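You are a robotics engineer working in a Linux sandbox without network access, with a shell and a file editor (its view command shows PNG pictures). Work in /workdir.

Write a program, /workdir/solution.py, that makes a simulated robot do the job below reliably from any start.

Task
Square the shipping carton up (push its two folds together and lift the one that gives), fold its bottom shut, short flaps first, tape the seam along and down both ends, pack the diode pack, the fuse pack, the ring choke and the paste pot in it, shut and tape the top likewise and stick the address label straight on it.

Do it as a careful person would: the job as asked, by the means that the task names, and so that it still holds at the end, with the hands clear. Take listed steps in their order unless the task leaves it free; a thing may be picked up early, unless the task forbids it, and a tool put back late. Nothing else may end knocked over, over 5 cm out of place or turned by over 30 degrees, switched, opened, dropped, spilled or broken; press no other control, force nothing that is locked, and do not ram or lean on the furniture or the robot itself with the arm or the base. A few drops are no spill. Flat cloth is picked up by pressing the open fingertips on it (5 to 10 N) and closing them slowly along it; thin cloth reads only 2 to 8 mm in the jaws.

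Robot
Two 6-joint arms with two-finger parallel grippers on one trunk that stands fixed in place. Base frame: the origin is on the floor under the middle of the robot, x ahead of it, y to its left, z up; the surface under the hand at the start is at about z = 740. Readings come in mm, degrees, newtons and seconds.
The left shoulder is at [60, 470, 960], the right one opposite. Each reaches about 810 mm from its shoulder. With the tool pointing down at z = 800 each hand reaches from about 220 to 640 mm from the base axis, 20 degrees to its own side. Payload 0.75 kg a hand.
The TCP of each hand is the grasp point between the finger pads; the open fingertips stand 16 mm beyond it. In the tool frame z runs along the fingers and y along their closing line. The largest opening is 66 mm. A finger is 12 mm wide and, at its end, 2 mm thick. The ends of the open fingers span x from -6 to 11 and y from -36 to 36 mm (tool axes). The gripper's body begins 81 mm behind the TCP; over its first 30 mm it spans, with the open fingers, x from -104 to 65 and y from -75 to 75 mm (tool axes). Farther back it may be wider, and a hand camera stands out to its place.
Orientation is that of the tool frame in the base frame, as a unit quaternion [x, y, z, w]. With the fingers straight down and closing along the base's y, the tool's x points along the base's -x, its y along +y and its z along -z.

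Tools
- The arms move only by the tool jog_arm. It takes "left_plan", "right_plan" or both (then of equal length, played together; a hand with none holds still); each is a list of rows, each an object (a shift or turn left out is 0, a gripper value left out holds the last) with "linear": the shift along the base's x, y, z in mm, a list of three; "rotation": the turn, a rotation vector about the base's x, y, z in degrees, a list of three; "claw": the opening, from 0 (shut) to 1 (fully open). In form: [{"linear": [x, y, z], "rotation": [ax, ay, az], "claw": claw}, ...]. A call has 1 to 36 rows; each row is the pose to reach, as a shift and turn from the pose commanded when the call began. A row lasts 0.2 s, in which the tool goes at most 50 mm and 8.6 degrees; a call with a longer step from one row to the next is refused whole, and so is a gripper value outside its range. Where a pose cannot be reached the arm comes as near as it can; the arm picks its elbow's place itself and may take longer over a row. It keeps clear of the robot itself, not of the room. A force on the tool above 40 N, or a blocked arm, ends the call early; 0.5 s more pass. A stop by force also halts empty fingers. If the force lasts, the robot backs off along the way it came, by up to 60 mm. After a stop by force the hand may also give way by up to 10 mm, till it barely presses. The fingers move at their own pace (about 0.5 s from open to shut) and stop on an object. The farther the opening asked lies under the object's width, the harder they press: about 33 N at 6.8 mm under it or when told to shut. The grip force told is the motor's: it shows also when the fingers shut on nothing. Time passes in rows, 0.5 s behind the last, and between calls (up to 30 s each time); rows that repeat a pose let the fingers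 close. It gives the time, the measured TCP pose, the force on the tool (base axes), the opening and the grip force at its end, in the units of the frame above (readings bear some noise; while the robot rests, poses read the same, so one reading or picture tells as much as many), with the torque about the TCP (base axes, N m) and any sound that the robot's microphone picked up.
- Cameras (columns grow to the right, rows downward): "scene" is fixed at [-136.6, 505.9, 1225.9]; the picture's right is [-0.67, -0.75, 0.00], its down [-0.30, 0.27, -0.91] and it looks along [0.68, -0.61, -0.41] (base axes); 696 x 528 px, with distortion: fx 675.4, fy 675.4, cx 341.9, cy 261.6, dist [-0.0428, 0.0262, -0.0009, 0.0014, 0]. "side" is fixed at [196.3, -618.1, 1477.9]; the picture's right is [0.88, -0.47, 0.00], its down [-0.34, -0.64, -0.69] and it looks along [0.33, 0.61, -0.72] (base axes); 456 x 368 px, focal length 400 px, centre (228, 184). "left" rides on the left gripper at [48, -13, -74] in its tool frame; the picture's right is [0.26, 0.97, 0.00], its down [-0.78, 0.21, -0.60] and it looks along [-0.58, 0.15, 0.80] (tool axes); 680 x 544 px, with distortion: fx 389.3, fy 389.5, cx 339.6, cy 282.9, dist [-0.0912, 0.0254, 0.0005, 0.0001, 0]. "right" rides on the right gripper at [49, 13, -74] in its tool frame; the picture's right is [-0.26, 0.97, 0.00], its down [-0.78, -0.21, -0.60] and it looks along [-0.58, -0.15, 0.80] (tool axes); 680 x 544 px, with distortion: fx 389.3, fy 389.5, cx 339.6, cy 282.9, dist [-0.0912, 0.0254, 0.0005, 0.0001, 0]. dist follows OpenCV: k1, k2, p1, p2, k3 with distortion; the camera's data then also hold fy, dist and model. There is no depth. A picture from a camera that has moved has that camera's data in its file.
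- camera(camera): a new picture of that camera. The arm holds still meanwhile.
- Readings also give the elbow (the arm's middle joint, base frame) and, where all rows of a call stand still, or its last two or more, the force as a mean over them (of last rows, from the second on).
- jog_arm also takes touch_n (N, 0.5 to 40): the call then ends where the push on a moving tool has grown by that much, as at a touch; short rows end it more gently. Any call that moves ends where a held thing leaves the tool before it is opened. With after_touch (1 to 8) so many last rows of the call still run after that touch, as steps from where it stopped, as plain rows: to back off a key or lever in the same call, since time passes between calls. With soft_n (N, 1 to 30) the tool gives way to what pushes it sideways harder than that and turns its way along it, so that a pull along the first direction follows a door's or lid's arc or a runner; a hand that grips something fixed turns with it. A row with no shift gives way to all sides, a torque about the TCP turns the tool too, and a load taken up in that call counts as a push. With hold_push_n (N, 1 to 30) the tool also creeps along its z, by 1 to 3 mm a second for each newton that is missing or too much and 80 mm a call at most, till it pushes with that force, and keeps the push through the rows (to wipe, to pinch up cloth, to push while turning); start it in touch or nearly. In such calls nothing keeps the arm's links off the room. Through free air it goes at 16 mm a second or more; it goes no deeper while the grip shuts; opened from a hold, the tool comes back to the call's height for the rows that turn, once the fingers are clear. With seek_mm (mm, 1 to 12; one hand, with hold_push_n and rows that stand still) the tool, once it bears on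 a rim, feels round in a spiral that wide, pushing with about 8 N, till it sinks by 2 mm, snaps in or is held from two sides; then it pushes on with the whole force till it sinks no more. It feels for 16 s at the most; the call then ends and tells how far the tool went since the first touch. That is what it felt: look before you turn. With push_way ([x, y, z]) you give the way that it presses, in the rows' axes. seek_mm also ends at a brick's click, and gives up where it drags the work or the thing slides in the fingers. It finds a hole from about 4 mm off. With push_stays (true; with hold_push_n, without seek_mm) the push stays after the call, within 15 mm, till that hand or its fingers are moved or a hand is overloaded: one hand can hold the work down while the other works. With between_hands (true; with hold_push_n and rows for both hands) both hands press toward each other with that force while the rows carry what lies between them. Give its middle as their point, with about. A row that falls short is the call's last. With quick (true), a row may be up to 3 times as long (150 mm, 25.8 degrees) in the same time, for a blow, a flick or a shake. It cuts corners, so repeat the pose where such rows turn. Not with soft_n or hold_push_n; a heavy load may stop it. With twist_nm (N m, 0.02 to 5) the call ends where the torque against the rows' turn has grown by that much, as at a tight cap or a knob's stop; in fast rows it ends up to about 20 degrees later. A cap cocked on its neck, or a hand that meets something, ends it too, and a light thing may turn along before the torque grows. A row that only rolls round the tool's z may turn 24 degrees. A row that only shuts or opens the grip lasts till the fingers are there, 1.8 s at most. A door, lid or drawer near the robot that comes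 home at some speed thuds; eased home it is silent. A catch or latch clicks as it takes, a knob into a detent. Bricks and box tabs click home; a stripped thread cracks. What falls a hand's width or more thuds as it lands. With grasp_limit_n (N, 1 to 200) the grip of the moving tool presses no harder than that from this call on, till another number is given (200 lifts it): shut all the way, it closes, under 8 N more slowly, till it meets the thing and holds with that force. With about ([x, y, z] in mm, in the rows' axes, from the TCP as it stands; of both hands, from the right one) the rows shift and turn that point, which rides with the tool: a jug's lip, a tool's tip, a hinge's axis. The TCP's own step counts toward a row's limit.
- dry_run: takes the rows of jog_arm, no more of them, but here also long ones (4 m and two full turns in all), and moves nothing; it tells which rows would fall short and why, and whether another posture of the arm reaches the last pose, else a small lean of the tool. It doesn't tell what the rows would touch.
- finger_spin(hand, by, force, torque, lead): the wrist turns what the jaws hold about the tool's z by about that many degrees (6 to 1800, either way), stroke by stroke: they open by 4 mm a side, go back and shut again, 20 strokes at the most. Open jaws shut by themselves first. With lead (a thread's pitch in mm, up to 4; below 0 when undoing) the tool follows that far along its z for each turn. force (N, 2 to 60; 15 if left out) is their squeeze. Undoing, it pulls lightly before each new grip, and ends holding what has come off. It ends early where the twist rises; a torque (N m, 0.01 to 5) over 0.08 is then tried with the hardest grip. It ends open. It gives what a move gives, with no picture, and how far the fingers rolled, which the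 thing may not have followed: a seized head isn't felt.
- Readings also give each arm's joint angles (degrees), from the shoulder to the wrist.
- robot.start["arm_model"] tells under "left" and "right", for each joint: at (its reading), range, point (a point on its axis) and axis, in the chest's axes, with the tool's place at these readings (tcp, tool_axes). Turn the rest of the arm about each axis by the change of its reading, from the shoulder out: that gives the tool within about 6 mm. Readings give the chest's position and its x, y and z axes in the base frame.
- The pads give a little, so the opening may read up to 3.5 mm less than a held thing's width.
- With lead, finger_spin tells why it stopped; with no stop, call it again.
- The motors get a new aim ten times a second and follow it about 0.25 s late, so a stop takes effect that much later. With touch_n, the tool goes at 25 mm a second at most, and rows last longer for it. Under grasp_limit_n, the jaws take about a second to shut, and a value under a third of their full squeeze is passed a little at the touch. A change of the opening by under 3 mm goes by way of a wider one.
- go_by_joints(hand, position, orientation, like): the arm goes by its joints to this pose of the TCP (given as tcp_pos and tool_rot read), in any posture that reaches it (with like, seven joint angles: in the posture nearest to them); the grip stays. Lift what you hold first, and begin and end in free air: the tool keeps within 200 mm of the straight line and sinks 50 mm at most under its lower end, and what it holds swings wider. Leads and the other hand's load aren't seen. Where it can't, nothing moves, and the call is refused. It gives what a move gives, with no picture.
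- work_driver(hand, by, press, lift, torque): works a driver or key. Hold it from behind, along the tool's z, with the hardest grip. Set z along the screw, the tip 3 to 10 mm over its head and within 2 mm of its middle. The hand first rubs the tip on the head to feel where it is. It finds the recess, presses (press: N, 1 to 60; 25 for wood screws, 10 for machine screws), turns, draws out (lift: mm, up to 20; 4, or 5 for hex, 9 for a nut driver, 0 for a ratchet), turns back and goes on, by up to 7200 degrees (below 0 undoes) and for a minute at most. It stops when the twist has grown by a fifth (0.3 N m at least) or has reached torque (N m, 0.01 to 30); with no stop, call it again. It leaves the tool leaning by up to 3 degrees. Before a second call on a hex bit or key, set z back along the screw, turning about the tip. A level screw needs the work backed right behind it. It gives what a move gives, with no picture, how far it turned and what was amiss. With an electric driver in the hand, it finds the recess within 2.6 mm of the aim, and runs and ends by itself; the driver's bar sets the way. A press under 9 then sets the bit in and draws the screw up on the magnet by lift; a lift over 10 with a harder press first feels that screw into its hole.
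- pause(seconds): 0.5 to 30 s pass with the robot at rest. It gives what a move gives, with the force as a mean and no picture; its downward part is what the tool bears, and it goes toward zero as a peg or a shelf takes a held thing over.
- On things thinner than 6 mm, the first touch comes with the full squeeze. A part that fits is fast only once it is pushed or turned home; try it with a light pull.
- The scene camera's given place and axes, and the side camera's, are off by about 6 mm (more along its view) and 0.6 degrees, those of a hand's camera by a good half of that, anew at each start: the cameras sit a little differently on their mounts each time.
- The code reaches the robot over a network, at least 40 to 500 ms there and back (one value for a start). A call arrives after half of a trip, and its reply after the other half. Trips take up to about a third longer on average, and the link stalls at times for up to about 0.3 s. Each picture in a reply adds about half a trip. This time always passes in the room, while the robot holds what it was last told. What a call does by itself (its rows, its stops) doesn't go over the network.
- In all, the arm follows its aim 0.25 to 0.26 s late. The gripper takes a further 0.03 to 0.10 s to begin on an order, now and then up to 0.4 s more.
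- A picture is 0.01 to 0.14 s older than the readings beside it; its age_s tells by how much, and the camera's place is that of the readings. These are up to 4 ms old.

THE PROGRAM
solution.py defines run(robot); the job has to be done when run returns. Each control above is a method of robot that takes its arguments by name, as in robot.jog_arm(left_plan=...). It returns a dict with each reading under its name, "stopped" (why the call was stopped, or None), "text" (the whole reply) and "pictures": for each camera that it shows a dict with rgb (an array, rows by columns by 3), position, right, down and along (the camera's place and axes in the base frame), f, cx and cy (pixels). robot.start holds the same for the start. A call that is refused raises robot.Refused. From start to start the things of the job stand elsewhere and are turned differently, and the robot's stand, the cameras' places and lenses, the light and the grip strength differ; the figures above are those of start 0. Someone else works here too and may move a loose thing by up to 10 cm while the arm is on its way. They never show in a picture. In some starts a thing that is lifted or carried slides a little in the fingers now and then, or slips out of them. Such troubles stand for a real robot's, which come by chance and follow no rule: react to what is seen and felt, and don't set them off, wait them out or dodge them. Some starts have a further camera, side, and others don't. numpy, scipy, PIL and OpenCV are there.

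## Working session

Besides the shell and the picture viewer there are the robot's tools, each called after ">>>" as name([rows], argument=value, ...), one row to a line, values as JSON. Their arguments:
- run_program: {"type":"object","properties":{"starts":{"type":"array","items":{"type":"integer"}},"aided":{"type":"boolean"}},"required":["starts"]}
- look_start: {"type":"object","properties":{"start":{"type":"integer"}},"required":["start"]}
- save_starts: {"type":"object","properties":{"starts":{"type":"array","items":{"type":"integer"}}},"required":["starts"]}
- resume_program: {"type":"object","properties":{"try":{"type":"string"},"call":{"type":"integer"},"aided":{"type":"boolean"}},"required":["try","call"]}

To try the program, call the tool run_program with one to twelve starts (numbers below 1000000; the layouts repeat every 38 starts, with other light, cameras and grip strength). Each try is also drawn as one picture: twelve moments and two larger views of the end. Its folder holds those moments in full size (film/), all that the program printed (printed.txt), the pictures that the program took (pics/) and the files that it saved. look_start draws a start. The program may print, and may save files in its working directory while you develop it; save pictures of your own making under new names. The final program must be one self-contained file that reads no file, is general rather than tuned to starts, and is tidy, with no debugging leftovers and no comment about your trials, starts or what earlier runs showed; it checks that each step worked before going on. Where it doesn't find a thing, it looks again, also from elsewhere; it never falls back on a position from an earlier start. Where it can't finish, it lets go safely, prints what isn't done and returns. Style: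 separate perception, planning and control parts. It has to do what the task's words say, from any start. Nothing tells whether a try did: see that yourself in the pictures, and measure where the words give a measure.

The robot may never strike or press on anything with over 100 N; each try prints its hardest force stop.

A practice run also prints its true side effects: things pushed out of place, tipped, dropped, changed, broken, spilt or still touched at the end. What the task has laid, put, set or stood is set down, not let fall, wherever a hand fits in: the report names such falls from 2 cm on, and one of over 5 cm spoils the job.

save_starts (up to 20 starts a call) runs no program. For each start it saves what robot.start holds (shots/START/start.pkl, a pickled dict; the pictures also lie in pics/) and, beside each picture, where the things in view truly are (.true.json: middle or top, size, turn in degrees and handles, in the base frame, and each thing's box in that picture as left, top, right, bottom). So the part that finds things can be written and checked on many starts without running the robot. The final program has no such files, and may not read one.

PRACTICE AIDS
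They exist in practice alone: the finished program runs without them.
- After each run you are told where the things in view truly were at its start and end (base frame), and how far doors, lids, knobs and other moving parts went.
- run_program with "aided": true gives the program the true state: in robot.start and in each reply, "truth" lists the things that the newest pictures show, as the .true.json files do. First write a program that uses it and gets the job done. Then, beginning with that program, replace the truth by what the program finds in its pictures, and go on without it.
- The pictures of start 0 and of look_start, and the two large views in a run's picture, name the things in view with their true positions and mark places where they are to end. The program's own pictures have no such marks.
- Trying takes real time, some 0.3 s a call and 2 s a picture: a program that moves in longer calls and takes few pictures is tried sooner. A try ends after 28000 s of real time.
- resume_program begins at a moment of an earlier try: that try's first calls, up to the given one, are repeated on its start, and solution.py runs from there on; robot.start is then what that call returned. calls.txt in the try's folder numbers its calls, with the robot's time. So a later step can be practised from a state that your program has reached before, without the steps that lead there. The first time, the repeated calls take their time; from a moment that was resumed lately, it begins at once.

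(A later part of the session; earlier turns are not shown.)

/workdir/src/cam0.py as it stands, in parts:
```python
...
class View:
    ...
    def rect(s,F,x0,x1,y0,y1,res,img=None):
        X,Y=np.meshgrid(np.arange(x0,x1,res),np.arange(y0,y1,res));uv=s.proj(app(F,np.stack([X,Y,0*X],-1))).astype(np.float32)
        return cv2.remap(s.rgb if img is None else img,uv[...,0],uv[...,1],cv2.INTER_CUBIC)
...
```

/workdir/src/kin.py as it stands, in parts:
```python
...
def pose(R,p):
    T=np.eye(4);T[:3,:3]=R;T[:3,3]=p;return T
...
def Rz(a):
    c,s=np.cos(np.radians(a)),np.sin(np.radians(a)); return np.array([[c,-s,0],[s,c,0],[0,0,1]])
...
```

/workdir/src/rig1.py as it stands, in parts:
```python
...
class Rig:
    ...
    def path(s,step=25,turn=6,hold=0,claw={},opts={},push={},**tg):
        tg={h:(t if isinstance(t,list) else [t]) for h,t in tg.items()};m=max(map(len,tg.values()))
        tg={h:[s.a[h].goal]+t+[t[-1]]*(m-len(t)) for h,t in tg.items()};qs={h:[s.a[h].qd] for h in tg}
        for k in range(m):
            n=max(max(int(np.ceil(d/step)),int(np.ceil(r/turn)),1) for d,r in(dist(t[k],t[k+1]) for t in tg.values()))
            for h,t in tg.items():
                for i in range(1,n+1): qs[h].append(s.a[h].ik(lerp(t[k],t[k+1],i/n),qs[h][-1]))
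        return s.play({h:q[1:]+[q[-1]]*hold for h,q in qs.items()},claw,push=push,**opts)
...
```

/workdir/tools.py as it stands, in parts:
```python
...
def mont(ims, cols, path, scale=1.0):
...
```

```bash
cd /workdir; cat src/kin.py src/cam0.py src/world.py
```

```text
import numpy as np, cv2, pickle, os, time
from scipy.spatial.transform import Rotation as Rot
np.set_printoptions(precision=1,suppress=True,linewidth=170)
def unit(v):
    v=np.asarray(v,float); return v/np.linalg.norm(v)
def rv(v): return Rot.from_rotvec(np.radians(v)).as_matrix()
def rotvec(R): return np.degrees(Rot.from_matrix(R).as_rotvec())
def frame(z,y):
    z=unit(z); y=unit(np.asarray(y,float)-np.dot(y,z)*z); return np.column_stack([np.cross(y,z),y,z])
def framex(z,x):
    z=unit(z); x=unit(np.asarray(x,float)-np.dot(x,z)*z); return np.column_stack([x,np.cross(z,x),z])
def pose(R,p):
    T=np.eye(4);T[:3,:3]=R;T[:3,3]=p;return T
def inv(T): return pose(T[:3,:3].T,-T[:3,:3].T@T[:3,3])
def app(T,p): return np.asarray(p,float)@T[:3,:3].T+T[:3,3]
def Ry(a):
    c,s=np.cos(np.radians(a)),np.sin(np.radians(a)); return np.array([[c,0,s],[0,1,0],[-s,0,c]])
def Rz(a):
    c,s=np.cos(np.radians(a)),np.sin(np.radians(a)); return np.array([[c,-s,0],[s,c,0],[0,0,1]])
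def Rx(a):
    c,s=np.cos(np.radians(a)),np.sin(np.radians(a)); return np.array([[1,0,0],[0,c,-s],[0,s,c]])
SIGN={'left':-1,'right':1}
SH={'left':np.array([60,470,960.]),'right':np.array([60,-470,960.])}
LO=np.array([-175,-104,2,-175,-105,-175.]);HI=np.array([175,70,178,175,126,175.])
UP=np.array([59.55,0,300.]);FORE=300.;TOOL=199.75
def chain(h,q):
    s=SIGN[h]; R1=Rz(s*q[0]);R2=R1@Ry(q[1]);E=SH[h]+R2@UP;R3=R2@Ry(q[2]);W=E+R3[:,2]*FORE
    R4=R3@Rz(s*q[3]);R5=R4@Ry(q[4]);R6=R5@Rz(s*q[5])
    pts=np.array([SH[h],SH[h],E,W,W,W]);ax=np.array([s*R1[:,2],R1[:,1],R2[:,1],s*R3[:,2],R4[:,1],s*R5[:,2]])
    return pose(R6,W+R6[:,2]*TOOL),pts,ax
def fk(h,q): return chain(h,q)[0]
def jac(h,q):
    T,P,A=chain(h,q); return np.vstack([np.cross(A,T[:3,3]-P).T/1000,A.T])
def ik_all(h,T):
    s=SIGN[h];W=T[:3,3]-T[:3,2]*TOOL-SH[h];a=np.degrees(np.arctan2(W[1],W[0]));r=np.hypot(W[0],W[1]);d=np.hypot(r,W[2])
    L=np.linalg.norm(UP);b=np.degrees(np.arctan2(UP[0],UP[2]))
    c=(d*d-L*L-FORE**2)/(2*L*FORE)
    if abs(c)>1: return []
    e=np.arccos(c);q2=np.degrees(np.arctan2(r,W[2])-np.arctan2(FORE*np.sin(e),L+FORE*c))-b;q3=np.degrees(e)+b
    M=(Rz(a)@Ry(q2+q3)).T@T[:3,:3];out=[]
    for g in(1,-1):
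        q5=g*np.degrees(np.arccos(np.clip(M[2,2],-1,1)));q4=np.degrees(np.arctan2(g*M[1,2],g*M[0,2]));q6=np.degrees(np.arctan2(g*M[2,1],-g*M[2,0]))
        out.append(np.array([s*a,q2,q3,s*q4,q5,s*q6]))
    return out
def margin(q): return min((q-LO).min(),(HI-q).min())
def ik(h,T,near):
    c=[q for q in ik_all(h,T) if margin(q)>0]
    return min(c,key=lambda q:np.abs(q-near).sum()) if c else None
def cam_pose(p): return pose(np.column_stack([p['right'],p['down'],p['along']]),p['position'])
from kin import *
class View:
    def __init__(s,p,T=None):
        s.rgb=p['rgb'];s.T=cam_pose(p) if T is None else T
        u,_,v=np.linalg.svd(s.T[:3,:3]);s.T=pose(u@v,s.T[:3,3])
        s.K=np.array([[p['f'],0,p['cx']],[0,p.get('fy',p['f']),p['cy']],[0,0,1.]]);s.d=np.array(p.get('dist',np.zeros(5)),float)
    def proj(s,P,T=None):
        c=app(inv(s.T if T is None else T),P);z=np.maximum(c[...,2],1e-3);x=c[...,0]/z;y=c[...,1]/z;r=np.minimum(x*x+y*y,3);k1,k2,p1,p2,k3=s.d
        f=1+k1*r+k2*r*r
        return np.stack([s.K[0,0]*(x*f+2*p1*x*y+p2*(r+2*x*x))+s.K[0,2],s.K[1,1]*(y*f+p1*(r+2*y*y)+2*p2*x*y)+s.K[1,2]],-1)
    def ray(s,uv):
        n=cv2.undistortPointsIter(np.asarray(uv,float).reshape(-1,1,2),s.K,s.d,None,None,(3,30,1e-6))[:,0]
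        d=np.c_[n,np.ones(len(n))]@s.T[:3,:3].T
        return (d/np.linalg.norm(d,axis=1)[:,None]).reshape(np.shape(uv)[:-1]+(3,))
    def hit(s,uv,z):
        d=s.ray(uv);o=s.T[:3,3];return o+d*((z-o[2])/d[...,2])[...,None]
    def rect(s,F,x0,x1,y0,y1,res,img=None):
        X,Y=np.meshgrid(np.arange(x0,x1,res),np.arange(y0,y1,res));uv=s.proj(app(F,np.stack([X,Y,0*X],-1))).astype(np.float32)
        return cv2.remap(s.rgb if img is None else img,uv[...,0],uv[...,1],cv2.INTER_CUBIC)
def tri(vs,uvs):
    A=np.zeros((3,3));b=np.zeros(3)
    for v,u in zip(vs,uvs):
        d=v.ray(u);M=np.eye(3)-np.outer(d,d);A+=M;b+=M@v.T[:3,3]
    return np.linalg.solve(A,b)
from kin import *
def _rot(axis,deg):
    c,s=np.cos(np.radians(deg)),np.sin(np.radians(deg));R=np.zeros((len(deg),3,3));i,j=(axis+1)%3,(axis+2)%3
    R[:,axis,axis]=1;R[:,i,i]=R[:,j,j]=c;R[:,j,i]=s;R[:,i,j]=-s;return R
def fill(lo,hi,r):
    ax=[np.linspace(a+r,b-r,int(np.ceil((b-a-2*r)/(1.25*r)))+1) if b-a>2*r else [(a+b)/2] for a,b in zip(lo,hi)]
    P=np.stack(np.meshgrid(*ax),-1).reshape(-1,3);return np.c_[P,np.full(len(P),r)]
def finger_balls(gap):
    out=[]
    for z,a,b,t in((13,-3,9,4),(6,-4,10,6),(-2,-6,11,9),(-12,-9,14,13),(-25,-14,18,18),(-42,-18,22,22),(-64,-25,29,27)):
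        for s in(-1,1):
            y=s*(gap+t)/2;out.append(fill((a,y,z),(b,y,z),max(t/2,3)))
    return np.vstack(out)
def body_balls(h):
    y=13*SIGN[h]
    return np.vstack([fill((-24,-78,-97),(24,78,-97),17),fill((-5,0,-215),(-5,0,-100),36),fill((33,y-21,-86),(66,y+21,-86),16),fill((25,y,-105),(55,y,-105),14),
        fill((-108,-27,-117),(-35,27,-117),22)])
def arm_balls(h,Q,tool):
    Q=np.atleast_2d(Q);s=SIGN[h];R2=_rot(2,s*Q[:,0])@_rot(1,Q[:,1]);E=SH[h]+R2@UP;R3=R2@_rot(1,Q[:,2]);W=E+R3[:,:,2]*FORE
    R6=R3@_rot(2,s*Q[:,3])@_rot(1,Q[:,4])@_rot(2,s*Q[:,5]);P=W+R6[:,:,2]*TOOL
    f=np.linspace(0,1,8)[None,:,None];fore=E[:,None]*(1-f)+W[:,None]*f
    return np.concatenate([P[:,None]+tool[:,:3]@R6.transpose(0,2,1),fore],1),np.r_[tool[:,3],62,55,45,40,40,40,38,40]
def box(T,lo,hi):
    lo,hi=np.asarray(lo,float),np.asarray(hi,float);return T@pose(np.eye(3),(lo+hi)/2),np.abs(hi-lo)/2
def box_gaps(P,r,boxes):
    out=np.empty(P.shape[:-1]+(len(boxes),))
    for k,(T,half) in enumerate(boxes):
        d=np.abs((P-T[:3,3])@T[:3,:3])-half;m=np.maximum(d,0)
        out[...,k]=np.sqrt((m*m).sum(-1))+np.minimum(d.max(-1),0)-r
    return out
def ball_gaps(P,r,O,ro):
    d2=(P*P).sum(-1)[...,None]+(O*O).sum(-1)-2*P@O.T
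    return (np.sqrt(np.maximum(d2,0))-ro).min(-1)-r
I4=np.eye(4)
LEN,WID,WALL,FLAP,BOARD=200.,140.,91.,70.,3.5
def carton_boxes(B,up=(0,0,0,0),down=(0,0,0,0)):
    """B: centre of the box, x along the seam, z toward the end called up; flap angles for +x,-x,+y,-y."""
    out=[]
    for k,(yaw,d,l) in enumerate(((0,LEN/2,WID/2),(180,LEN/2,WID/2),(90,WID/2,LEN/2),(-90,WID/2,LEN/2))):
        F=B@pose(Rz(yaw),[0,0,0]);out.append(box(F,(d,-l-BOARD,-WALL/2),(d+BOARD,l+BOARD,WALL/2)))
        for s,a in((1,up[k]),(-1,down[k])):
            out.append(box(F@pose(Ry(-s*a),[d,0,s*WALL/2]),(0,-l,0),(BOARD,l,s*FLAP)))
    return out
def rrt(free,a,b,rng,tries=400):
    W=np.array([1.5,1.5,1.2,.5,.6,.3])
    def clear(p,q):
        n=int(np.linalg.norm((q-p)*W)/2.)+2;return free(np.linspace(p,q,n)[1:])
    if clear(a,b).all(): return [a,b]
    trees=[([a],[-1]),([b],[-1])];lo=np.maximum(np.minimum(a,b)-[25,55,45,50,50,50],LO+8);hi=np.minimum(np.maximum(a,b)+[25,10,35,50,50,50],HI-8)
    def grow(t,q):
        k=int(np.argmin((((np.array(t[0])-q)*W)**2).sum(1)));ok=clear(t[0][k],q);n=len(ok) if ok.all() else int(np.argmin(ok))-1
        if n<=0: return False,False
        t[0].append(t[0][k]+(q-t[0][k])*n/len(ok));t[1].append(k);return True,n==len(ok)
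    def back(t):
        k=len(t[0])-1;p=[]
        while k>=0: p.append(t[0][k]);k=t[1][k]
        return p
    for i in range(tries):
        s,t=trees[i%2],trees[1-i%2]
        if grow(s,rng.uniform(lo,hi))[0] and grow(t,s[0][-1])[1]:
            path=back(trees[0])[::-1]+back(trees[1])[1:]
            for _ in range(40):
                L=np.r_[0,np.cumsum(np.linalg.norm(np.diff(path,axis=0)*W,axis=1))];u=np.sort(rng.uniform(-.15,1.15,2).clip(0,1))*L[-1]
                p,q=(np.array([np.interp(x,L,c) for c in np.array(path).T]) for x in u)
                if ((L>u[0])&(L<u[1])).any() and clear(p,q).all(): path=[x for x,l in zip(path,L) if l<u[0]]+[p,q]+[x for x,l in zip(path,L) if l>u[1]]
            return path
def draw(world,arms,path=None,sc=.6):
    ims=[]
    for A,o in((np.array([[0,-1,0],[-1,0,0.]]),(400,850)),(np.array([[0,-1,0],[0,0,-1.]]),(400,1350)),(np.array([[1,0,0],[0,0,-1.]]),(0,1350))):
        im=np.full((int(680*sc),int((1000 if A[0,1] else 850)*sc),3),255,np.uint8);px=lambda P:((P@A.T+o)*sc).round().astype(int)
        for name,bs in world.items():
            for T,h in bs:
                C=px(app(T,np.array([[i,j,k] for i in(-1,1) for j in(-1,1) for k in(-1,1)])*h))
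                for a in range(8):
                    for b in(1,2,4):
                        if not a&b: cv2.line(im,tuple(C[a]),tuple(C[a|b]),(170,90,0) if name=='carton' else (150,150,150),1)
        for (P,r),c in zip(arms,((0,0,255),(255,0,0))):
            for p,x in zip(px(P),r): cv2.circle(im,tuple(p),int(x*sc),c,1)
        ims.append(im)
    return np.hstack(ims)
```

```bash
cd /workdir; cat src/rig1.py src/rig2.py src/steps.py
```

```text
from cam0 import *
import sys
HANDS=('left','right')
SAG=np.array([0,.13,.12,.7,.3,0]);LAG=np.array([.12,.7,.42,.15,.2,.1])
GIVE=np.array([.7,.13,.12,.7,.3,6])
def grav(h,q):
    T,P,A=chain(h,q)
    pts=[(P[1]+P[2])/2,(P[2]+P[3])/2,P[3]+T[:3,2]*70];t=np.zeros(6)
    for p,mm,n in zip(pts,(.8,.9,.8),(2,3,6)):
        t[:n]+=np.einsum('ij,ij->i',A[:n],np.cross(p-P[:n],[0,0,-9.81e-3*mm]))
    return t
def lerp(A,B,s): return pose(rv(s*rotvec(B[:3,:3]@A[:3,:3].T))@A[:3,:3],A[:3,3]+s*(B[:3,3]-A[:3,3]))
def dist(A,B): return np.linalg.norm(A[:3,3]-B[:3,3]),np.linalg.norm(rotvec(A[:3,:3].T@B[:3,:3]))
def sh(T,d): return pose(T[:3,:3],T[:3,3]+np.asarray(d,float))
def tip(R,p,o=(2.7,0,16)): return pose(R,np.asarray(p,float)-R@np.asarray(o,float))
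def six(f): return np.r_[f,0,0,0][:6].astype(float)
class Arm:
    def __init__(s,h,rep,cal):
        s.h=h;s.off,s.cam=cal;s.update(rep);s.slack=np.zeros(6);s.qd=s.q.copy();s.cmd=fk(h,s.q-SAG*grav(h,s.q));s.claw=None
    def update(s,rep):
        h=s.h;q=np.delete(np.array(rep[h+'_joint angles']),2)
        T=pose(Rot.from_quat(rep[h+'_tool_rot']).as_matrix(),rep[h+'_tcp_pos'])
        J=jac(h,q);T0=fk(h,q);e=np.r_[(T[:3,3]-T0[:3,3])/1000,np.radians(rotvec(T[:3,:3]@T0[:3,:3].T))];W=np.array([1e4]*3+[700]*3)
        q=q+np.degrees(np.linalg.solve((J.T*W**2)@J+np.eye(6)*2000**2,(J.T*W**2)@e))
        s.q=q;s.gap=rep[h+'_finger_gap'];s.F=np.array(rep[h+'_ft_force']);s.M=np.array(rep[h+'_moment']);s.grip=rep[h+'_grip_force']
    @property
    def T(s): return fk(s.h,s.q+s.off)
    @property
    def goal(s): return fk(s.h,s.qd+s.off)
    def ik(s,T,near=None):
        q=ik(s.h,T,(s.qd if near is None else near)+s.off)
        if q is None: raise RuntimeError(f'no ik {s.h} {T[:3,3]} {T[:3,2]}')
        return q-s.off
    push=np.zeros(3)
    def aim(s,q,slack,push=None): return fk(s.h,q-SAG*grav(s.h,q)+LAG*slack+GIVE*(jac(s.h,q).T@six(s.push if push is None else push)))
    def observe(s,g): s.cmd=lerp(s.cmd,s.aim(s.q,s.slack),g)
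class Rig:
    def __init__(s,robot,cal,state=None):
        s.r=robot;s.last=robot.start if robot else pickle.load(open('/workdir/shots/0/start.pkl','rb'));s.cal=cal;s.log=[];s.n=0
        s.a={h:Arm(h,s.last,cal[h]) for h in HANDS}
        if state:
            S=pickle.load(open(state[0],'rb'));s.n=state[1];s.a=S[state[1]];T=s.a.pop('truth',None)
            if not robot: s.last=dict(truth=T or [dict(name='shipping carton',centre=[472,-61,742],yaw=-83,tilt=0)])
        s.L,s.R=s.a['left'],s.a['right'];s.states={};s.out=open('out.txt','w') if robot else sys.stdout
    def say(s,*a): print(s.n,*a,file=s.out,flush=True)
    def took(s,rep):
        s.n+=1
        if 't' in rep:
            s.last=rep
            for a in s.a.values(): a.update(rep)
        if rep.get('truth'): s.last['truth']=rep['truth']
        s.keep()
    def keep(s): s.states[s.n]=dict(pickle.loads(pickle.dumps(s.a)),truth=s.last.get('truth'))
    def play(s,qs,claw={},push={},**kw):
        n=max(map(len,qs.values()));rows={}
        for h,p in qs.items():
            a=s.a[h];q0=a.qd;sl=a.slack;rows[h]=[]
            f0=six(a.push);f1=six(push.get(h,f0))
            for i,q in enumerate(p+[p[-1]]*(n-len(p))):
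                sl=np.clip(sl+(q-q0)/.12,-1,1);q0=q;rows[h].append((q,sl,a.aim(q,sl,f0+(f1-f0)*(i+1)/n)))
            a.push=f1
        for h,p in qs.items():
            m=min(margin(q) for q in p);s5=min(abs(q[4]) for q in p);j=np.abs(np.diff([s.a[h].qd]+p,axis=0)).max()
            if m<8 or s5<8 or j>25: s.say('WARN',h,'margin',round(m),'q5',round(s5),'jump',round(j),p[0].round(),p[-1].round())
        if s.r is None:
            for h,p in qs.items(): s.a[h].q=s.a[h].qd=p[-1]
            return True
        for k in range(0,n,36):
            plans={}
            for h,rw in rows.items():
                a=s.a[h];c=a.cmd
                plans[h+'_plan']=[dict(linear=(t[:3,3]-c[:3,3]).tolist(),rotation=rotvec(t[:3,:3]@c[:3,:3].T).tolist(),**({'claw':claw[h]} if h in claw else {})) for _,_,t in rw[k:k+36]]
                a.qd,a.slack,a.cmd=rw[k:k+36][-1]
            rep=s.r.jog_arm(**plans,**kw);s.took(rep)
            extra=[l for l in rep['text'].split('\n') if not l.startswith(('stops so far','t:','left_','right_','chest','left joints','right joints'))]
            if extra: s.say('!!',extra)
            if rep['stopped'] or 'out of reach' in rep['text']:
                for h in (HANDS if rep['stopped'] else rows): a=s.a[h];a.qd=a.q.copy();a.slack=a.slack*0;a.push=np.zeros(3);a.observe(1)
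                s.keep()
                return False
        return True
    def path(s,step=25,turn=6,hold=0,claw={},opts={},push={},**tg):
        tg={h:(t if isinstance(t,list) else [t]) for h,t in tg.items()};m=max(map(len,tg.values()))
        tg={h:[s.a[h].goal]+t+[t[-1]]*(m-len(t)) for h,t in tg.items()};qs={h:[s.a[h].qd] for h in tg}
        for k in range(m):
            n=max(max(int(np.ceil(d/step)),int(np.ceil(r/turn)),1) for d,r in(dist(t[k],t[k+1]) for t in tg.values()))
            for h,t in tg.items():
                for i in range(1,n+1): qs[h].append(s.a[h].ik(lerp(t[k],t[k+1],i/n),qs[h][-1]))
        return s.play({h:q[1:]+[q[-1]]*hold for h,q in qs.items()},claw,push=push,**opts)
    def jmove(s,hold=0,claw={},step=32,br={},**tg):
        qs={}
        for h,T in tg.items():
            a=s.a[h];q0=a.qd;q1=T if T.ndim<2 else ([q-a.off for q in ik_all(h,T) if margin(q)>0 and q[4]*br.get(h,q0[4])>0] or [a.ik(T)])[0]
            for n in range(1,100):
                p=[q0+(q1-q0)*k/n for k in range(n+1)];P=[fk(h,q) for q in p]
                if all(dist(x,y)[0]<step and dist(x,y)[1]<6.5 for x,y in zip(P,P[1:])) and np.abs(q1-q0).max()/n<10: break
            qs[h]=p[1:]+[p[-1]]*hold
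        ok=s.play(qs,claw)
        for h in tg: s.a[h].observe(.4)
        return ok
    def settle(s,*hs,tol=1.5,n=4):
        for k in range(n):
            bad=[h for h in hs if dist(s.a[h].T,s.a[h].goal)[0]>tol or dist(s.a[h].T,s.a[h].goal)[1]>.8]
            if not bad: break
            qs={}
            for h in bad:
                a=s.a[h];a.observe(1);qs[h]=[a.qd]*2;a.qd=a.q.copy()
            s.play(qs)
        s.say('settle',k,[np.round(dist(s.a[h].T,s.a[h].goal),1) for h in hs])
    def tr(s):
        T={t['name'].replace('shipping carton','c'):t for t in s.last.get('truth') or []};s.truth=T
        return ' '.join(f"{''.join(w[0] for w in k.split()[1:])}={t['now']}" for k,t in sorted(T.items()) if 'now' in t and abs(t['now'])>.4 and (k not in('c back wall','c right wall') or 'c left wall' not in T))+''.join(f" {k}{t['centre']}y{t['yaw']}t{t['tilt']}" for k,t in T.items() if k in s.watch)
    watch=('c',)
    def rep(s,tag,*hs):
        if s.r is None: return s.say(tag,*[s.a[h].q.round() for h in hs or HANDS])
        s.say(tag,*[f'| {h[0]} e{(s.a[h].T-s.a[h].goal)[:3,3].round().astype(int)} F{s.a[h].F.round().astype(int)} gap{s.a[h].gap:.0f}' for h in hs or HANDS],s.tr())
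    def pic(s,c,tag=''):
        if s.r is None: return
        r=s.r.camera(camera=c);s.took(r)
        T=s.a[c].T@s.a[c].cam if c in HANDS else s.cal[c]
        s.log.append(dict(kind='pic',cam=c,pic=r['pictures'][c],truth=r.get('truth'),T=T,n=s.n,tag=tag,tools={h:s.a[h].T for h in HANDS}))
        if 0:
            s.say('pic',c,tag,' '.join(f"{''.join(w[0] for w in k.split()[1:])}={t['now']}" for k,t in sorted(s.truth.items()) if 'now' in t),*[f"{k}{t['centre']} y{t['yaw']} t{t['tilt']}" for k,t in s.truth.items() if k in('c','red tape gun')])
        return View(r['pictures'][c],T)
    def save(s):
        pickle.dump(s.log,open('log.pkl','wb'));pickle.dump(s.states,open('states.pkl','wb'))
def session(fn,state=None):
    import glob,traceback
    def run(robot):
        g=Rig(robot,pickle.load(open('/workdir/tmp/cal0.pkl','rb')),state and(glob.glob(f'/workdir/runs/{state[0]:03d}_*/states.pkl')[0],state[1]))
        try: fn(g)
        except Exception: g.say(traceback.format_exc())
        if robot: g.save()
    return run
sn=lambda a:np.sin(np.radians(a));cs=lambda a:np.cos(np.radians(a))
Z=np.array([0,0,1.])
def raw(g,n=5,**kw):
    hs=kw.pop('hands',HANDS)
    rep=g.r.jog_arm(**{h+'_plan':[{}]*n for h in hs},**kw);g.took(rep)
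    g.say('!!',[l for l in rep['text'].split('\n') if not l.startswith(('stops so far','t:','left_','right_','chest','left joints','right joints'))])
def cframe(g):
    g.tr();t=g.truth['c'];return pose(Rz(t['yaw']),[t['centre'][0]+2,t['centre'][1]+4,742])
from rig1 import *
import rig1
from world import *
def world0():
    up=unit([147,0,256.]);card=pose(np.column_stack([[0,-1,0],up,np.cross([0,-1,0],up)]),[683,105,749])
    G=pose(Rz(15),[619,-473,771])
    return dict(table=[box(I4,(280,-900,600),(1100,900,742))],stand=[box(I4,(-300,-700,700),(170,700,835))],card=[box(card,(0,-10,-30),(420,297,0))],
      feeder=[box(pose(Rz(-93),[372,217,742]),(-60,-85,0),(60,59,77))],tray=[box(pose(Rz(-83),[562,204,742]),(-105,-85,0),(105,85,37))],
      gun=[box(G,(-162,4,-29),(-52,114,29)),box(G,(-296,20,-29),(-160,44,20)),box(G,(-60,-14,-29),(14,40,35))])
class Rig2(Rig):
    def __init__(s,*a):
        Rig.__init__(s,*a);s.w=world0();s.held={h:np.zeros((0,4)) for h in HANDS};s.rng=np.random.default_rng(0);s.shots=[];s.gapc={h:s.a[h].gap for h in HANDS}
    def tool(s,h): return np.vstack([finger_balls(s.gapc[h]),s.held[h],body_balls(h)])
    def balls(s,h,Q=None): return arm_balls(h,(s.a[h].qd if Q is None else np.array(Q))+s.a[h].off,s.tool(h))
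    def gaps(s,h,Q,other=None):
        P,r=s.balls(h,Q);o='left' if h=='right' else 'right';O,ro=s.balls(o,other)
        d={k:box_gaps(P,r,b).min(-1) for k,b in s.w.items() if b}
        d['arm']=ball_gaps(P,r,O[0],ro) if other is None else np.array([ball_gaps(p,r,x,ro) for p,x in zip(P,O)])
        return d
    def play(s,qs,claw={},**kw):
        for h,c in claw.items(): s.gapc[h]=c*66
        n=max(map(len,qs.values()));Q={h:p+[p[-1]]*(n-len(p)) for h,p in qs.items()}
        for h,p in Q.items():
            d=s.gaps(h,p,Q.get('left' if h=='right' else 'right'));nf=len(finger_balls(0));nh=nf+len(s.held[h])
            msg=[f'{k}.{part}:{x.min():.0f}@{x.min(1).argmin()}/{n}' for k,v in d.items() for part,x in(('fing',v[:,:nf]),('held',v[:,nf:nh]),('body',v[:,nh:])) if x.size and x.min()<(5 if k!='arm' else 15) and not(k=='carton' and part!='body')]
            if msg and s.r is None: s.say('  near',h,*msg)
        return Rig.play(s,qs,claw,**kw)
    def goto(s,h,T,claw=None,br=None,m=20,hold=0):
        a=s.a[h];q0=a.qd
        if claw is not None: s.gapc[h]=max(claw*66,s.gapc[h])
        c=[T] if T.ndim<2 else sorted([q-a.off for q in ik_all(h,T) if margin(q)>3 and (br is None or q[4]*br>0)],key=lambda q:np.abs(q-q0).sum())
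        if not c: raise RuntimeError(f'goto: no ik {h} {T[:3,3]} {ik_all(h,T)}')
        q1=c[0];ends=s.gaps(h,[q0,q1]);W=np.array([1.5,1.5,1.2,.5,.6,.3])
        def free(Q):
            d=s.gaps(h,Q);ok=np.ones(len(Q),bool);far=[np.linalg.norm((Q-q)*W,axis=1) for q in(q0,q1)]
            for k,v in d.items():
                e=ends[k].min(1);ok&=v.min(1)>np.minimum(m,np.minimum(e[0]-1+far[0]*1.5,e[1]-1+far[1]*1.5))
            return ok
        lo={k:round(v[1].min()) for k,v in ends.items() if v[1].min()<8}
        if lo: s.say('goto end near',h,lo)
        way=rrt(free,q0,q1,s.rng)
        if way is None: raise RuntimeError('no way '+h)
        p=[]
        for x,y in zip(way,way[1:]):
            for n in range(1,200):
                seg=list(np.linspace(x,y,n+1));P=[fk(h,q) for q in seg]
                if np.abs(y-x).max()/n<10 and all(dist(u,v)[0]<30 and dist(u,v)[1]<6.5 for u,v in zip(P,P[1:])): break
            p+=seg[1:]
        cl={} if claw is None else {h:claw};near=np.flatnonzero([abs(q[4])<14 for q in p[:-1]])
        if len(near):
            if near[0]: s.play({h:p[:near[0]]},cl)
            s.joints(h,p[near[-1]+1]);p=p[near[-1]+1:]
        ok=s.play({h:p+[p[-1]]*hold},cl);a.observe(.4);return ok
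    def joints(s,h,q):
        a=s.a[h];a.slack=np.sign(q-a.qd);a.qd=q;a.cmd=a.aim(q,a.slack)
        if s.r is None: a.q=q;return
        t=s.last['t'];rep=s.r.go_by_joints(hand=h,position=a.cmd[:3,3].tolist(),orientation=Rot.from_matrix(a.cmd[:3,:3]).as_quat().tolist(),like=np.insert(q,2,0).tolist());s.took(rep)
        s.say('joints',h,(a.q-q).round(1),round(rep['t']-t,1),rep['text'].split('\n')[0][:150])
    def rep(s,tag,*hs):
        if s.r is None:
            im=draw(s.w,[(P[0],r) for P,r in map(s.balls,HANDS)],sc=.34);cv2.putText(im,tag,(5,15),0,.5,(0,0,0));s.shots.append(im)
        Rig.rep(s,tag,*hs)
    def save(s):
        if s.r: return Rig.save(s)
        sys.path.insert(0,'/workdir');import tools
        if s.shots: tools.mont(s.shots,2,'/workdir/tmp/b.png')
def session(fn,state=None):
    import glob,traceback
    def run(robot):
        g=Rig2(robot,pickle.load(open('/workdir/tmp/cal0.pkl','rb')),state and(glob.glob(f'/workdir/runs/{state[0]:03d}_*/states.pkl')[0],state[1]))
        try: fn(g)
        except Exception: g.say(traceback.format_exc())
        g.save()
    return run
def bframe(g,dflt,flip=False,z=858):
    """standing box: centre, x along u, z up"""
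    if g.r is None: return pose(Rz(dflt[2]),[dflt[0],dflt[1],z])
    g.tr();t=g.truth['c'];R=Rz(t['yaw']);return pose(R,np.r_[t['centre'][0]+2,t['centre'][1]+4,z]+R[:,1]*(-71.7 if flip else 71.7))
def lean(az,le,roll):
    """tool whose wrist lies le degrees off the vertical toward azimuth az; roll 0: camera side up/inward"""
    d=np.array([cs(az),sn(az),0]);return framex(-Z*cs(le)-d*sn(le),Z*sn(le)-d*cs(le))@Rz(roll)
def support(R,n,gap=0):
    """fingertip point (tool frame) that leads against a face with normal n"""
    P=np.array([[x,y*(gap/2+2),16] for x in(-2,8) for y in(-1,1)]);d=P@R.T@n
    c=np.array([3,0,16.]);return c+(R.T@n)*(d.min()-c@R.T@n)
def best(g,h,fn,cands,cw=None,n=3):
    c=sorted([(rate(g,h,fn(*p),cw=cw),p) for p in cands],key=lambda x:-x[0][0]);g.say(h,c[:n]);return c[0][1],c[0][0][1]
def wait(g,t):
    if g.r: g.took(g.r.pause(seconds=t))
import itertools
prod=lambda *a:list(itertools.product(*a))
def trace(g,h,Ts,br):
    Q=[]
    for T in Ts:
        c=[q for q in ik_all(h,T) if q[4]*br>0]
        if not c: return None
        Q.append(c[0]-g.a[h].off)
    return np.array(Q)
def rate(g,h,Ts,skip=('arm',),cw=None):
    best=(-99,None,None)
    for br in(1,-1):
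        Q=trace(g,h,Ts,br)
        if Q is None: continue
        P,r=g.balls(h,Q);nf=len(finger_balls(0))+len(g.held[h])
        cl={k:box_gaps(P[:,nf*(k=='carton'):],r[nf*(k=='carton'):],b).min() for k,b in g.w.items() if b and k not in skip}
        if cw: cl['carton']=min(box_gaps(p[nf:],r[nf:],b).min() for p,b in zip(P,cw))
        d=dict(lim=min(margin(q) for q in Q),sing=np.abs(Q[:,4]).min()-10,elbow=Q[:,2].min()-25,jump=60-np.abs(np.diff(Q,axis=0)).max() if len(Q)>1 else 60,**cl)
        k=min(d,key=d.get)
        if d[k]>best[0]: best=(int(d[k]),br,k)
    return best
def grip_pose(b=41): return pose(frame([sn(b),0,-cs(b)],[0,1,0]),[-195,32,0])@pose(np.eye(3),[0,0,4])
def gun_balls(H):
    P=np.vstack([fill((-296,21,-14),(-160,43,14),13),[[-107+36*cs(a),59+36*sn(a),z,20] for a in range(0,360,30) for z in(-9,9)],fill((-60,-12,-29),(12,12,40),12),fill((-50,12,-29),(-8,30,29),9)])
    return np.c_[app(inv(H),P[:,:3]),P[:,3]]
def gun_at(S,s,z,tau):
    """S: frame on the middle of the box top, x = travel"""
    X=-np.array([sn(tau),0,cs(tau)]);Y=np.array([-cs(tau),0,sn(tau)])
    return S@pose(np.column_stack([X,Y,np.cross(X,Y)]),[s,0,z])
from rig2 import *
G0=pose(Rz(15),[619,-473,771])
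def long_flaps(g,B):
    g.gapc=dict(left=0,right=46);g.w['carton']=carton_boxes(B,(73,73,0,0))
    def at(h,th,R,d=0,r=50):
        n=-B[:3,1]*SIGN[h];m=n*cs(th)+Z*sn(th)
        return tip(R,B[:3,3]+n*70+Z*45.5+(Z*cs(th)-n*sn(th))*r+m*(3.5+d),support(R,m))
    N=lambda h,t:-(-B[:3,1]*SIGN[h]*cs(t)+Z*sn(t));W=B[:3,1]
    sp=lambda z:B@tip(lean(-90,8,0),[0,-20-(z-30)*sn(8)*(z>50),z])
    g.goto('right',sp(130),claw=46/66,br=1);g.path(right=sp(47),step=12);g.settle('right')
    RL=lean(100,47,0);g.goto('left',at('left',0,RL,20),claw=0,br=1);g.settle('left');g.w['carton']=[]
    g.path(right=g.R.goal,claw=dict(right=53/66),hold=3);g.path(right=sp(37),step=3,push=dict(right=-Z*7));g.path(right=sp(22),step=3,claw=dict(right=48/66),push=dict(right=-Z*4));g.rep('flat','right')
    g.path(left=at('left',0,RL),step=6);t0=0
    for t1,f in((30,3),(60,4),(97.5,8)):
        g.path(left=[at('left',t,RL) for t in np.arange(t0+7.5,t1+1,7.5)],right=g.R.goal,push=dict(left=N('left',t1)*f,right=-Z*3+W*f*cs(t1)));t0=t1
    g.path(left=g.L.goal,push=dict(left=-Z*14),hold=2);g.rep('first')
    g.path(right=g.R.goal,claw=dict(right=30/66),hold=2,push=dict(right=Z*0));g.rep('shutup');g.path(right=sp(140));g.rep('out')
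    g.w['carton']=carton_boxes(B,(90,90,90,0));RR=lean(-90,35,0)
    g.goto('right',at('right',0,RR,20),claw=0);g.settle('right');g.w['carton']=[];g.rep('by');g.path(right=at('right',0,RR),step=6);t0=0;g.rep('touch')
    for t1,f in((15,2),(30,3),(60,4),(97.5,8)):
        g.path(right=[at('right',t,RR) for t in np.arange(t0+7.5,t1+1,7.5)],left=g.L.goal,push=dict(right=N('right',t1)*f,left=-Z*14-W*f*cs(t1)));g.rep(str(t1));t0=t1
    wait(g,10);R=dict(left=RL,right=RR)
    g.path(**{h:[at(h,t,R[h]) for t in np.arange(90,40,-7.5)] for h in HANDS},push={h:Z*0 for h in HANDS})
    g.path(**{h:sh(g.a[h].goal,-R[h][:,2]*70) for h in HANDS},step=15);g.rep('off')
def raise_gun(g,H):
    T=G0@H;g.gapc['right']=46
    g.goto('right',sh(T,-T[:3,2]*90),claw=.72,br=1);g.w['gun']=[];g.path(right=T,step=15);g.settle('right')
    g.path(right=T,claw=dict(right=0),hold=4);g.rep('shut','right');g.held['right']=gun_balls(H)
    n=np.array([8,0,-29.]);n0=app(G0,n);P=[]
    for s in np.linspace(0,1,13)[1:]:
        R=Rz(15-85*s)@Ry(65*s);P.append(pose(R,n0+s*np.array([-130,10,0])-R@n)@H)
    g.path(right=P[:6],push=dict(right=Z*2));g.rep('half','right');g.path(right=P[6:],push=dict(right=Z*4));g.rep('raised','right')
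    R=Rz(-90)@Ry(90);g.path(right=pose(R,n0+[-130,10,60]-R@n)@H,push=dict(right=Z*5));g.rep('hanging','right')
def move_box(g,B,B1,up):
    Bs=[lerp(B,B1,s) for s in np.linspace(0,1,5)];g.gapc['right']=30;g.w['carton']=carton_boxes(B,up)
    pin=lambda b,le,ro,d=0:b@pose(frame([-sn(le),0,-cs(le)],[0,ro,0]),[0,-71.7,100+d])
    p,br=best(g,'right',lambda le,ro:[pin(B,le,ro,50)]+[pin(b,le,ro) for b in Bs],prod((-20,0,20),(1,-1)),[carton_boxes(b,up) for b in [B]+Bs])
    g.goto('right',pin(B,*p,50),claw=.45,br=br);g.path(right=pin(B,*p),step=12);g.settle('right');g.path(right=pin(B,*p),claw=dict(right=0),hold=3)
    g.w['carton']=[];g.path(right=[pin(b,*p,1) for b in Bs],turn=4,step=15);g.path(right=g.R.goal,claw=dict(right=.4),hold=3);g.path(right=pin(Bs[-1],*p,60));g.rep('moved','right')
H=pose(frame([0,0,-1],[0,1,0]),[-190,32,-8])
class Tape:
    def __init__(t,g,dflt,H=H,az=180,top=49):
        t.g=g;t.H=H;g.watch=('red tape gun',);t.B=B=bframe(g,dflt);g.w['gun']=[];g.held['right']=gun_balls(H);g.gapc['right']=22
        t.S=B@pose(Rz(az),[0,0,top]);g.w['carton']=carton_boxes(B,(90,90,90,90));t.X=t.S[:3,0];g.say(B[:3,3])
    def G(t,s,z,tau): return gun_at(t.S,s,z,tau)@t.H
    def P(t,R,u,z,w=0): return tip(R,app(t.B,[u,w,49+z]))
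    def W(t,F,tau=3):
        A=gun_at(t.S,0,0,tau);p=t.G(0,0,tau)[:3,3]
        return np.r_[F+Z*7,np.cross(A[:3,3]-p,F)/1000+np.cross(app(A,[-110,45,0])-p,Z*5)/1000]
    def rep(t,tag):
        g=t.g
        if not g.r: return g.rep(str(tag))
        g.tr();u=g.truth.get('red tape gun');c=g.truth.get('c');A=inv(t.S)@g.R.T@inv(t.H);tau=np.degrees(np.arctan2(-A[0,0],-A[2,0]))
        g.say(tag,'hand',A[:3,3].round(),round(tau),'slip',u and (A[:3,:3].T@(app(inv(t.S),np.add(u['centre'],[2,4,2]))-A[:3,3])-[-142.6,47.5,0]).round(),'F',g.R.F.round(),'Mz',round(g.R.M@t.S[:3,1],2),g.R.gap,c and (c['centre'],c['yaw']),*[v['now'] for k,v in g.truth.items() if k in('c front bottom flap','c back bottom flap')])
```

```bash
cd /workdir
cat solution.py; cat runs/042*/solution.py; cat tools.py show.py dry.py; ls runs/043*
```

```text
import sys; sys.path.insert(0,'/workdir/src')
from steps import *
def job(g):
    t=Tape(g,(411,-124,-4));G=t.G;t.rep('')
    g.path(right=[G(115,15,68),G(128,8,66),G(128,-14,64)],step=4,push=dict(right=t.W(t.X*0,64)));t.rep('out');g.pic('scene')
    for f in(0,2,4,6):
        g.path(right=G(116,-14,64),step=3,hold=1,push=dict(right=t.W(-t.X*f,64)));t.rep(f)
    for z in(-24,-34,-44):
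        g.path(right=G(116,z,64),step=3);t.rep(z)
    g.pic('scene')
    for a in(55,46,38,30,22):
        g.path(right=G(116,-44,a),turn=3,push=dict(right=t.W(-t.X*2,a)));t.rep(f'tau{a}');g.pic('scene')
        if g.r and 'snap' in g.last['text']: break
    g.path(right=G(150,-30,a),push=dict(right=t.W(t.X*0,a)));g.path(right=G(170,60,10));t.rep('away');g.pic('scene')
run=session(job,(42,224))
import sys; sys.path.insert(0,'/workdir/src')
from steps import *
def job(g):
    t=Tape(g,(411,-116,-4));G=t.G;t.rep('')
    g.path(right=G(-125,-32,5),push=dict(right=t.W(t.X*0)),hold=2);t.rep('free')
    for f in np.arange(1,8.1,.7):
        g.path(right=G(-116,-32,5),push=dict(right=t.W(t.X*f)),hold=3);t.rep(round(f,1))
        if g.r and 'heard' in g.last['text']: break
    for z in(-20,-8,4): g.path(right=G(-116,z,5),step=3);t.rep(z)
    g.path(right=G(-112,24,5),push=dict(right=t.W(t.X*0)),step=3);t.rep('above');g.pic('scene')
    g.path(right=G(-92,22,5),step=3);t.rep('over');g.pic('scene')
    g.path(right=G(-92,13,5),push=dict(right=t.W(-Z*8)),step=3,hold=1);t.rep('down')
    g.pic('scene');g.path(right=G(-5,13,0),step=5);t.rep('top');g.pic('scene')
    R1=lean(90,45,0)
    g.path(left=g.L.goal,push=dict(left=Z*0),hold=1);g.path(left=sh(g.L.goal,[-10,10,50]))
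    g.goto('left',t.P(R1,-10,30,62),claw=0);g.path(left=t.P(R1,-10,1,50),push=dict(left=-Z*15),step=6);t.rep('side')
    g.path(right=G(50,13,35),step=5,turn=3,push=dict(right=t.W(-Z*6,35)));t.rep('top')
    g.path(right=G(103,13,70),step=5,turn=3,push=dict(right=t.W(-Z*5,70)));t.rep('top');g.pic('scene')
    g.path(right=[G(114,10,70),G(118,0,70)],step=3,push=dict(right=t.W(-t.X*2,70)));t.rep('edge');g.pic('scene')
    for z in(-8,-20,-32,-44):
        g.path(right=G(116,z,70),step=3,push=dict(right=t.W(-t.X*5,70)));t.rep(z)
    g.pic('scene')
    for a in(55,42,32,22):
        g.path(right=G(116,-44,a),turn=3,push=dict(right=t.W(-t.X*4,a)));t.rep(f'tau{a}');g.pic('scene')
run=session(job,(37,195))
import numpy as np, cv2, pickle, json, glob
from PIL import Image
def mont(ims, cols, path, scale=1.0):
    ims=[np.array(Image.open(i).convert('RGB')) if isinstance(i,str) else i for i in ims]
    ims=[cv2.resize(i,None,fx=scale,fy=scale,interpolation=cv2.INTER_AREA if scale<1 else cv2.INTER_CUBIC) if scale!=1 else i for i in ims]
    h=max(i.shape[0] for i in ims); w=max(i.shape[1] for i in ims)
    rows=(len(ims)+cols-1)//cols
    o=np.zeros((rows*h,cols*w,3),np.uint8)
    for k,i in enumerate(ims):
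        r,c=divmod(k,cols); o[r*h:r*h+i.shape[0],c*w:c*w+i.shape[1]]=i
    Image.fromarray(o).save(path)
def crop(p,box,s):
    i=np.array(Image.open(p).convert('RGB')) if isinstance(p,str) else p
    return cv2.resize(i[box[1]:box[3],box[0]:box[2]],None,fx=s,fy=s,interpolation=cv2.INTER_CUBIC)
def pics(run,cam=None):
    L=pickle.load(open(glob.glob(f'/workdir/runs/{run:03d}_*/log.pkl')[0],'rb'))
    return [e for e in L if e['kind']=='pic' and (cam is None or e['cam']==cam)]
import sys,os
from tools import *
d=sorted(glob.glob('/workdir/runs/*'))[-1] if len(sys.argv)<2 or sys.argv[1]=='-' else glob.glob(f'/workdir/runs/{int(sys.argv[1]):03d}_*')[0]
print(d);print(open(d+'/out.txt').read())
L=[e for e in pickle.load(open(d+'/log.pkl','rb')) if e['kind']=='pic']
sc=float(sys.argv[2]) if len(sys.argv)>2 else .7
ims=[]
for e in L:
    i=cv2.resize(e['pic']['rgb'],(int(696*sc),int(544*sc)),interpolation=cv2.INTER_AREA);cv2.putText(i,f"{e['n']} {e['tag']}",(4,16),0,.55,(255,255,0),2);ims.append(i)
if ims: mont(ims,max(1,int(2000/(696*sc))),'/workdir/tmp/a.png')
import solution; solution.run(None)
calls.txt
film
film.png
log.pkl
out.txt
pics
printed.txt
solution.py
states.pkl
```

View /workdir/start0/pics/000_scene.png

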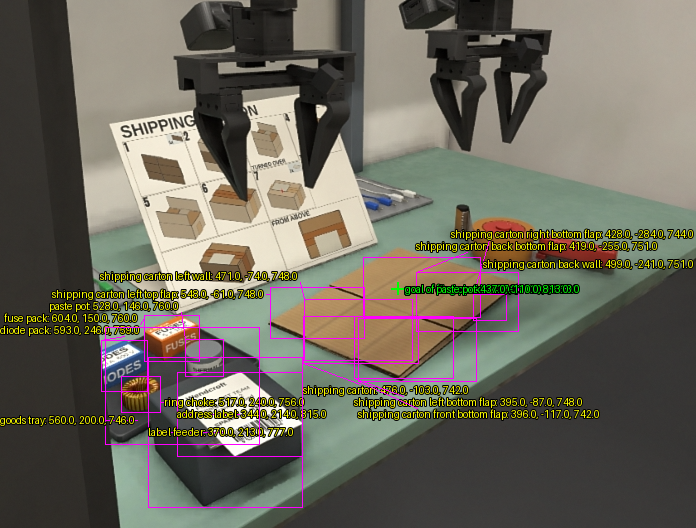

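View /workdir/start0/pics/000_side.png

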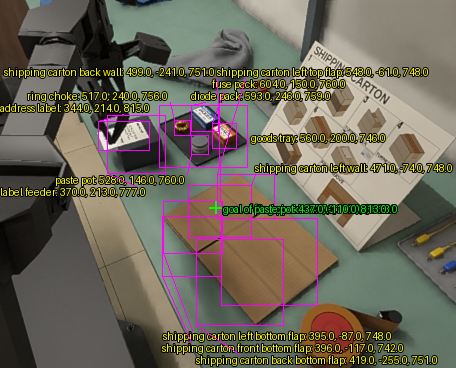

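```bash
cd /workdir; ls shots/0 shots/0/pics; python3 - <<'E'
import json,glob
for f in glob.glob('shots/0/**/*scene*.true.json',recursive=True):
    d=json.load(open(f)); 
    for t in (d if isinstance(d,list) else d['things']): print({k:v for k,v in t.items() if k!='box'})
E
```

```text
shots/0:
pics
start.pkl

shots/0/pics:
000_left.json
000_left.png
000_left.true.json
000_right.json
000_right.png
000_right.true.json
000_scene.json
000_scene.png
000_scene.true.json
000_side.json
000_side.png
000_side.true.json
{'name': 'shipping carton', 'centre': [476.0, -103.0, 742.0], 'size': [200.0, 91.0, 4.0], 'yaw': -80.0, 'tilt': 0, 'foot_top_z': [740.0, 743.0]}
{'name': 'diode pack', 'centre': [593.0, 246.0, 759.0], 'size': [80.0, 45.0, 28.0], 'yaw': -83.0, 'tilt': 0, 'foot_top_z': [745.0, 773.0]}
{'name': 'shipping carton inside', 'top': [437.0, -110.0, 813.0], 'size': [188.0, 128.0], 'yaw': -80.0}
{'name': 'fuse pack', 'centre': [604.0, 150.0, 760.0], 'size': [60.0, 40.0, 30.0], 'yaw': -83.0, 'tilt': 0, 'foot_top_z': [745.0, 775.0]}
{'name': 'ring choke', 'centre': [517.0, 240.0, 756.0], 'size': [46.0, 46.0, 22.0], 'yaw': -83.0, 'tilt': 0, 'foot_top_z': [745.0, 767.0]}
{'name': 'paste pot', 'centre': [528.0, 146.0, 760.0], 'size': [46.0, 46.0, 30.0], 'yaw': -83.0, 'tilt': 0, 'foot_top_z': [745.0, 775.0]}
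{'name': 'address label', 'centre': [344.0, 214.0, 815.0], 'size': [76.0, 114.0, 0.0], 'yaw': -93.0, 'tilt': 0, 'foot_top_z': [814.0, 816.0]}
{'name': 'label feeder', 'centre': [370.0, 213.0, 777.0], 'size': [120.0, 118.0, 75.0], 'yaw': -93.0, 'tilt': 0, 'foot_top_z': [740.0, 815.0]}
{'name': 'shipping carton left bottom flap', 'centre': [395.0, -87.0, 748.0], 'handles': [[372.0, -113.0, 749.0]], 'moves': 'turns', 'axis': [0.17, -0.99, 0.03], 'pivot': [430.0, -81.0, 748.0], 'now': 0.0, 'shut_open': [90.0, 0.0]}
{'name': 'shipping carton front bottom flap', 'centre': [396.0, -117.0, 742.0], 'handles': [[364.0, -90.0, 742.0]], 'moves': 'turns', 'axis': [-0.17, 0.99, 0.0], 'pivot': [431.0, -111.0, 742.0], 'now': 0.0, 'shut_open': [90.0, 0.0]}
{'name': 'shipping carton left wall', 'centre': [471.0, -74.0, 748.0], 'moves': 'turns', 'axis': [-0.99, -0.17, 0.0], 'pivot': [483.0, -143.0, 749.0], 'now': 2.0, 'shut_open': [90.0, 0.0]}
{'name': 'shipping carton back bottom flap', 'centre': [419.0, -255.0, 751.0], 'handles': [[398.0, -291.0, 751.0]], 'moves': 'turns', 'axis': [0.17, -0.99, 0.0], 'pivot': [454.0, -249.0, 751.0], 'now': 0.0, 'shut_open': [90.0, 0.0]}
{'name': 'goods tray', 'centre': [560.0, 200.0, 746.0], 'size': [210.0, 170.0, 12.0], 'yaw': -83.0, 'tilt': 0, 'foot_top_z': [740.0, 752.0]}
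{'name': 'shipping carton left top flap', 'centre': [548.0, -61.0, 748.0], 'handles': [[574.0, -56.0, 748.0]], 'moves': 'turns', 'axis': [-0.17, 0.99, -0.03], 'pivot': [512.0, -67.0, 748.0], 'now': 0.0, 'shut_open': [90.0, 0.0]}
{'name': 'shipping carton right bottom flap', 'centre': [428.0, -284.0, 744.0], 'handles': [[397.0, -266.0, 743.0]], 'moves': 'turns', 'axis': [-0.17, 0.99, -0.03], 'pivot': [463.0, -278.0, 744.0], 'now': -0.0, 'shut_open': [90.0, 0.0]}
{'name': 'shipping carton back wall', 'centre': [499.0, -241.0, 751.0], 'moves': 'turns', 'axis': [-0.99, -0.17, 0.0], 'pivot': [516.0, -340.0, 749.0], 'now': 178.0, 'shut_open': [90.0, 0.0]}
```

```bash
cd /workdir; cat > tmp/lay.py <<'E'
import json,glob,sys,pickle
sys.path.insert(0,'/workdir/src');sys.path.insert(0,'/workdir')
from cam0 import *
import tools
ims=[];L={}
for s in range(38):
    T={}
    for f in glob.glob(f'/workdir/shots/{s}/pics/*.true.json'):
        d=json.load(open(f))
        for t in (d if isinstance(d,list) else d['things']): T[t['name']]=t
    L[s]=T
    st=pickle.load(open(f'/workdir/shots/{s}/start.pkl','rb'));P=st['pictures']
    F=pose(np.column_stack([[0,-1,0],[-1,0,0],[0,0,-1]]),[0,0,742]);res=4
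    cam='side' if 'side' in P else 'scene'
    im=View(P[cam]).rect(F,-480,720,-900,-240,res).copy()
    px=lambda p:(int((-p[1]+480)/res),int((-p[0]+900)/res))
    for n,c in(('shipping carton',(255,255,0)),('label feeder',(0,255,255)),('goods tray',(255,0,255))):
        if n not in T: continue
        t=T[n];a,b=t['size'][0]/2,t['size'][1]/2;C=np.array([[-a,-b,0],[a,-b,0],[a,b,0],[-a,b,0]])
        if n[0]=='s': C=np.array([[-100,-116,0],[240,-116,0],[240,116,0],[-100,116,0]])
        cv2.polylines(im,[np.array([px(p) for p in C@Rz(t['yaw']).T+t['centre']])],True,c,1)
    for y in(470,-470): cv2.circle(im,px([60,y]),600//res,(255,255,255),1)
    cv2.putText(im,str(s),(3,14),0,.5,(255,255,0),2);ims.append(im)
pickle.dump(L,open('/workdir/tmp/layouts.pkl','wb'))
tools.mont(ims,6,'/workdir/tmp/a.png')
E
python3 tmp/lay.py
```

```text
(no output)
```

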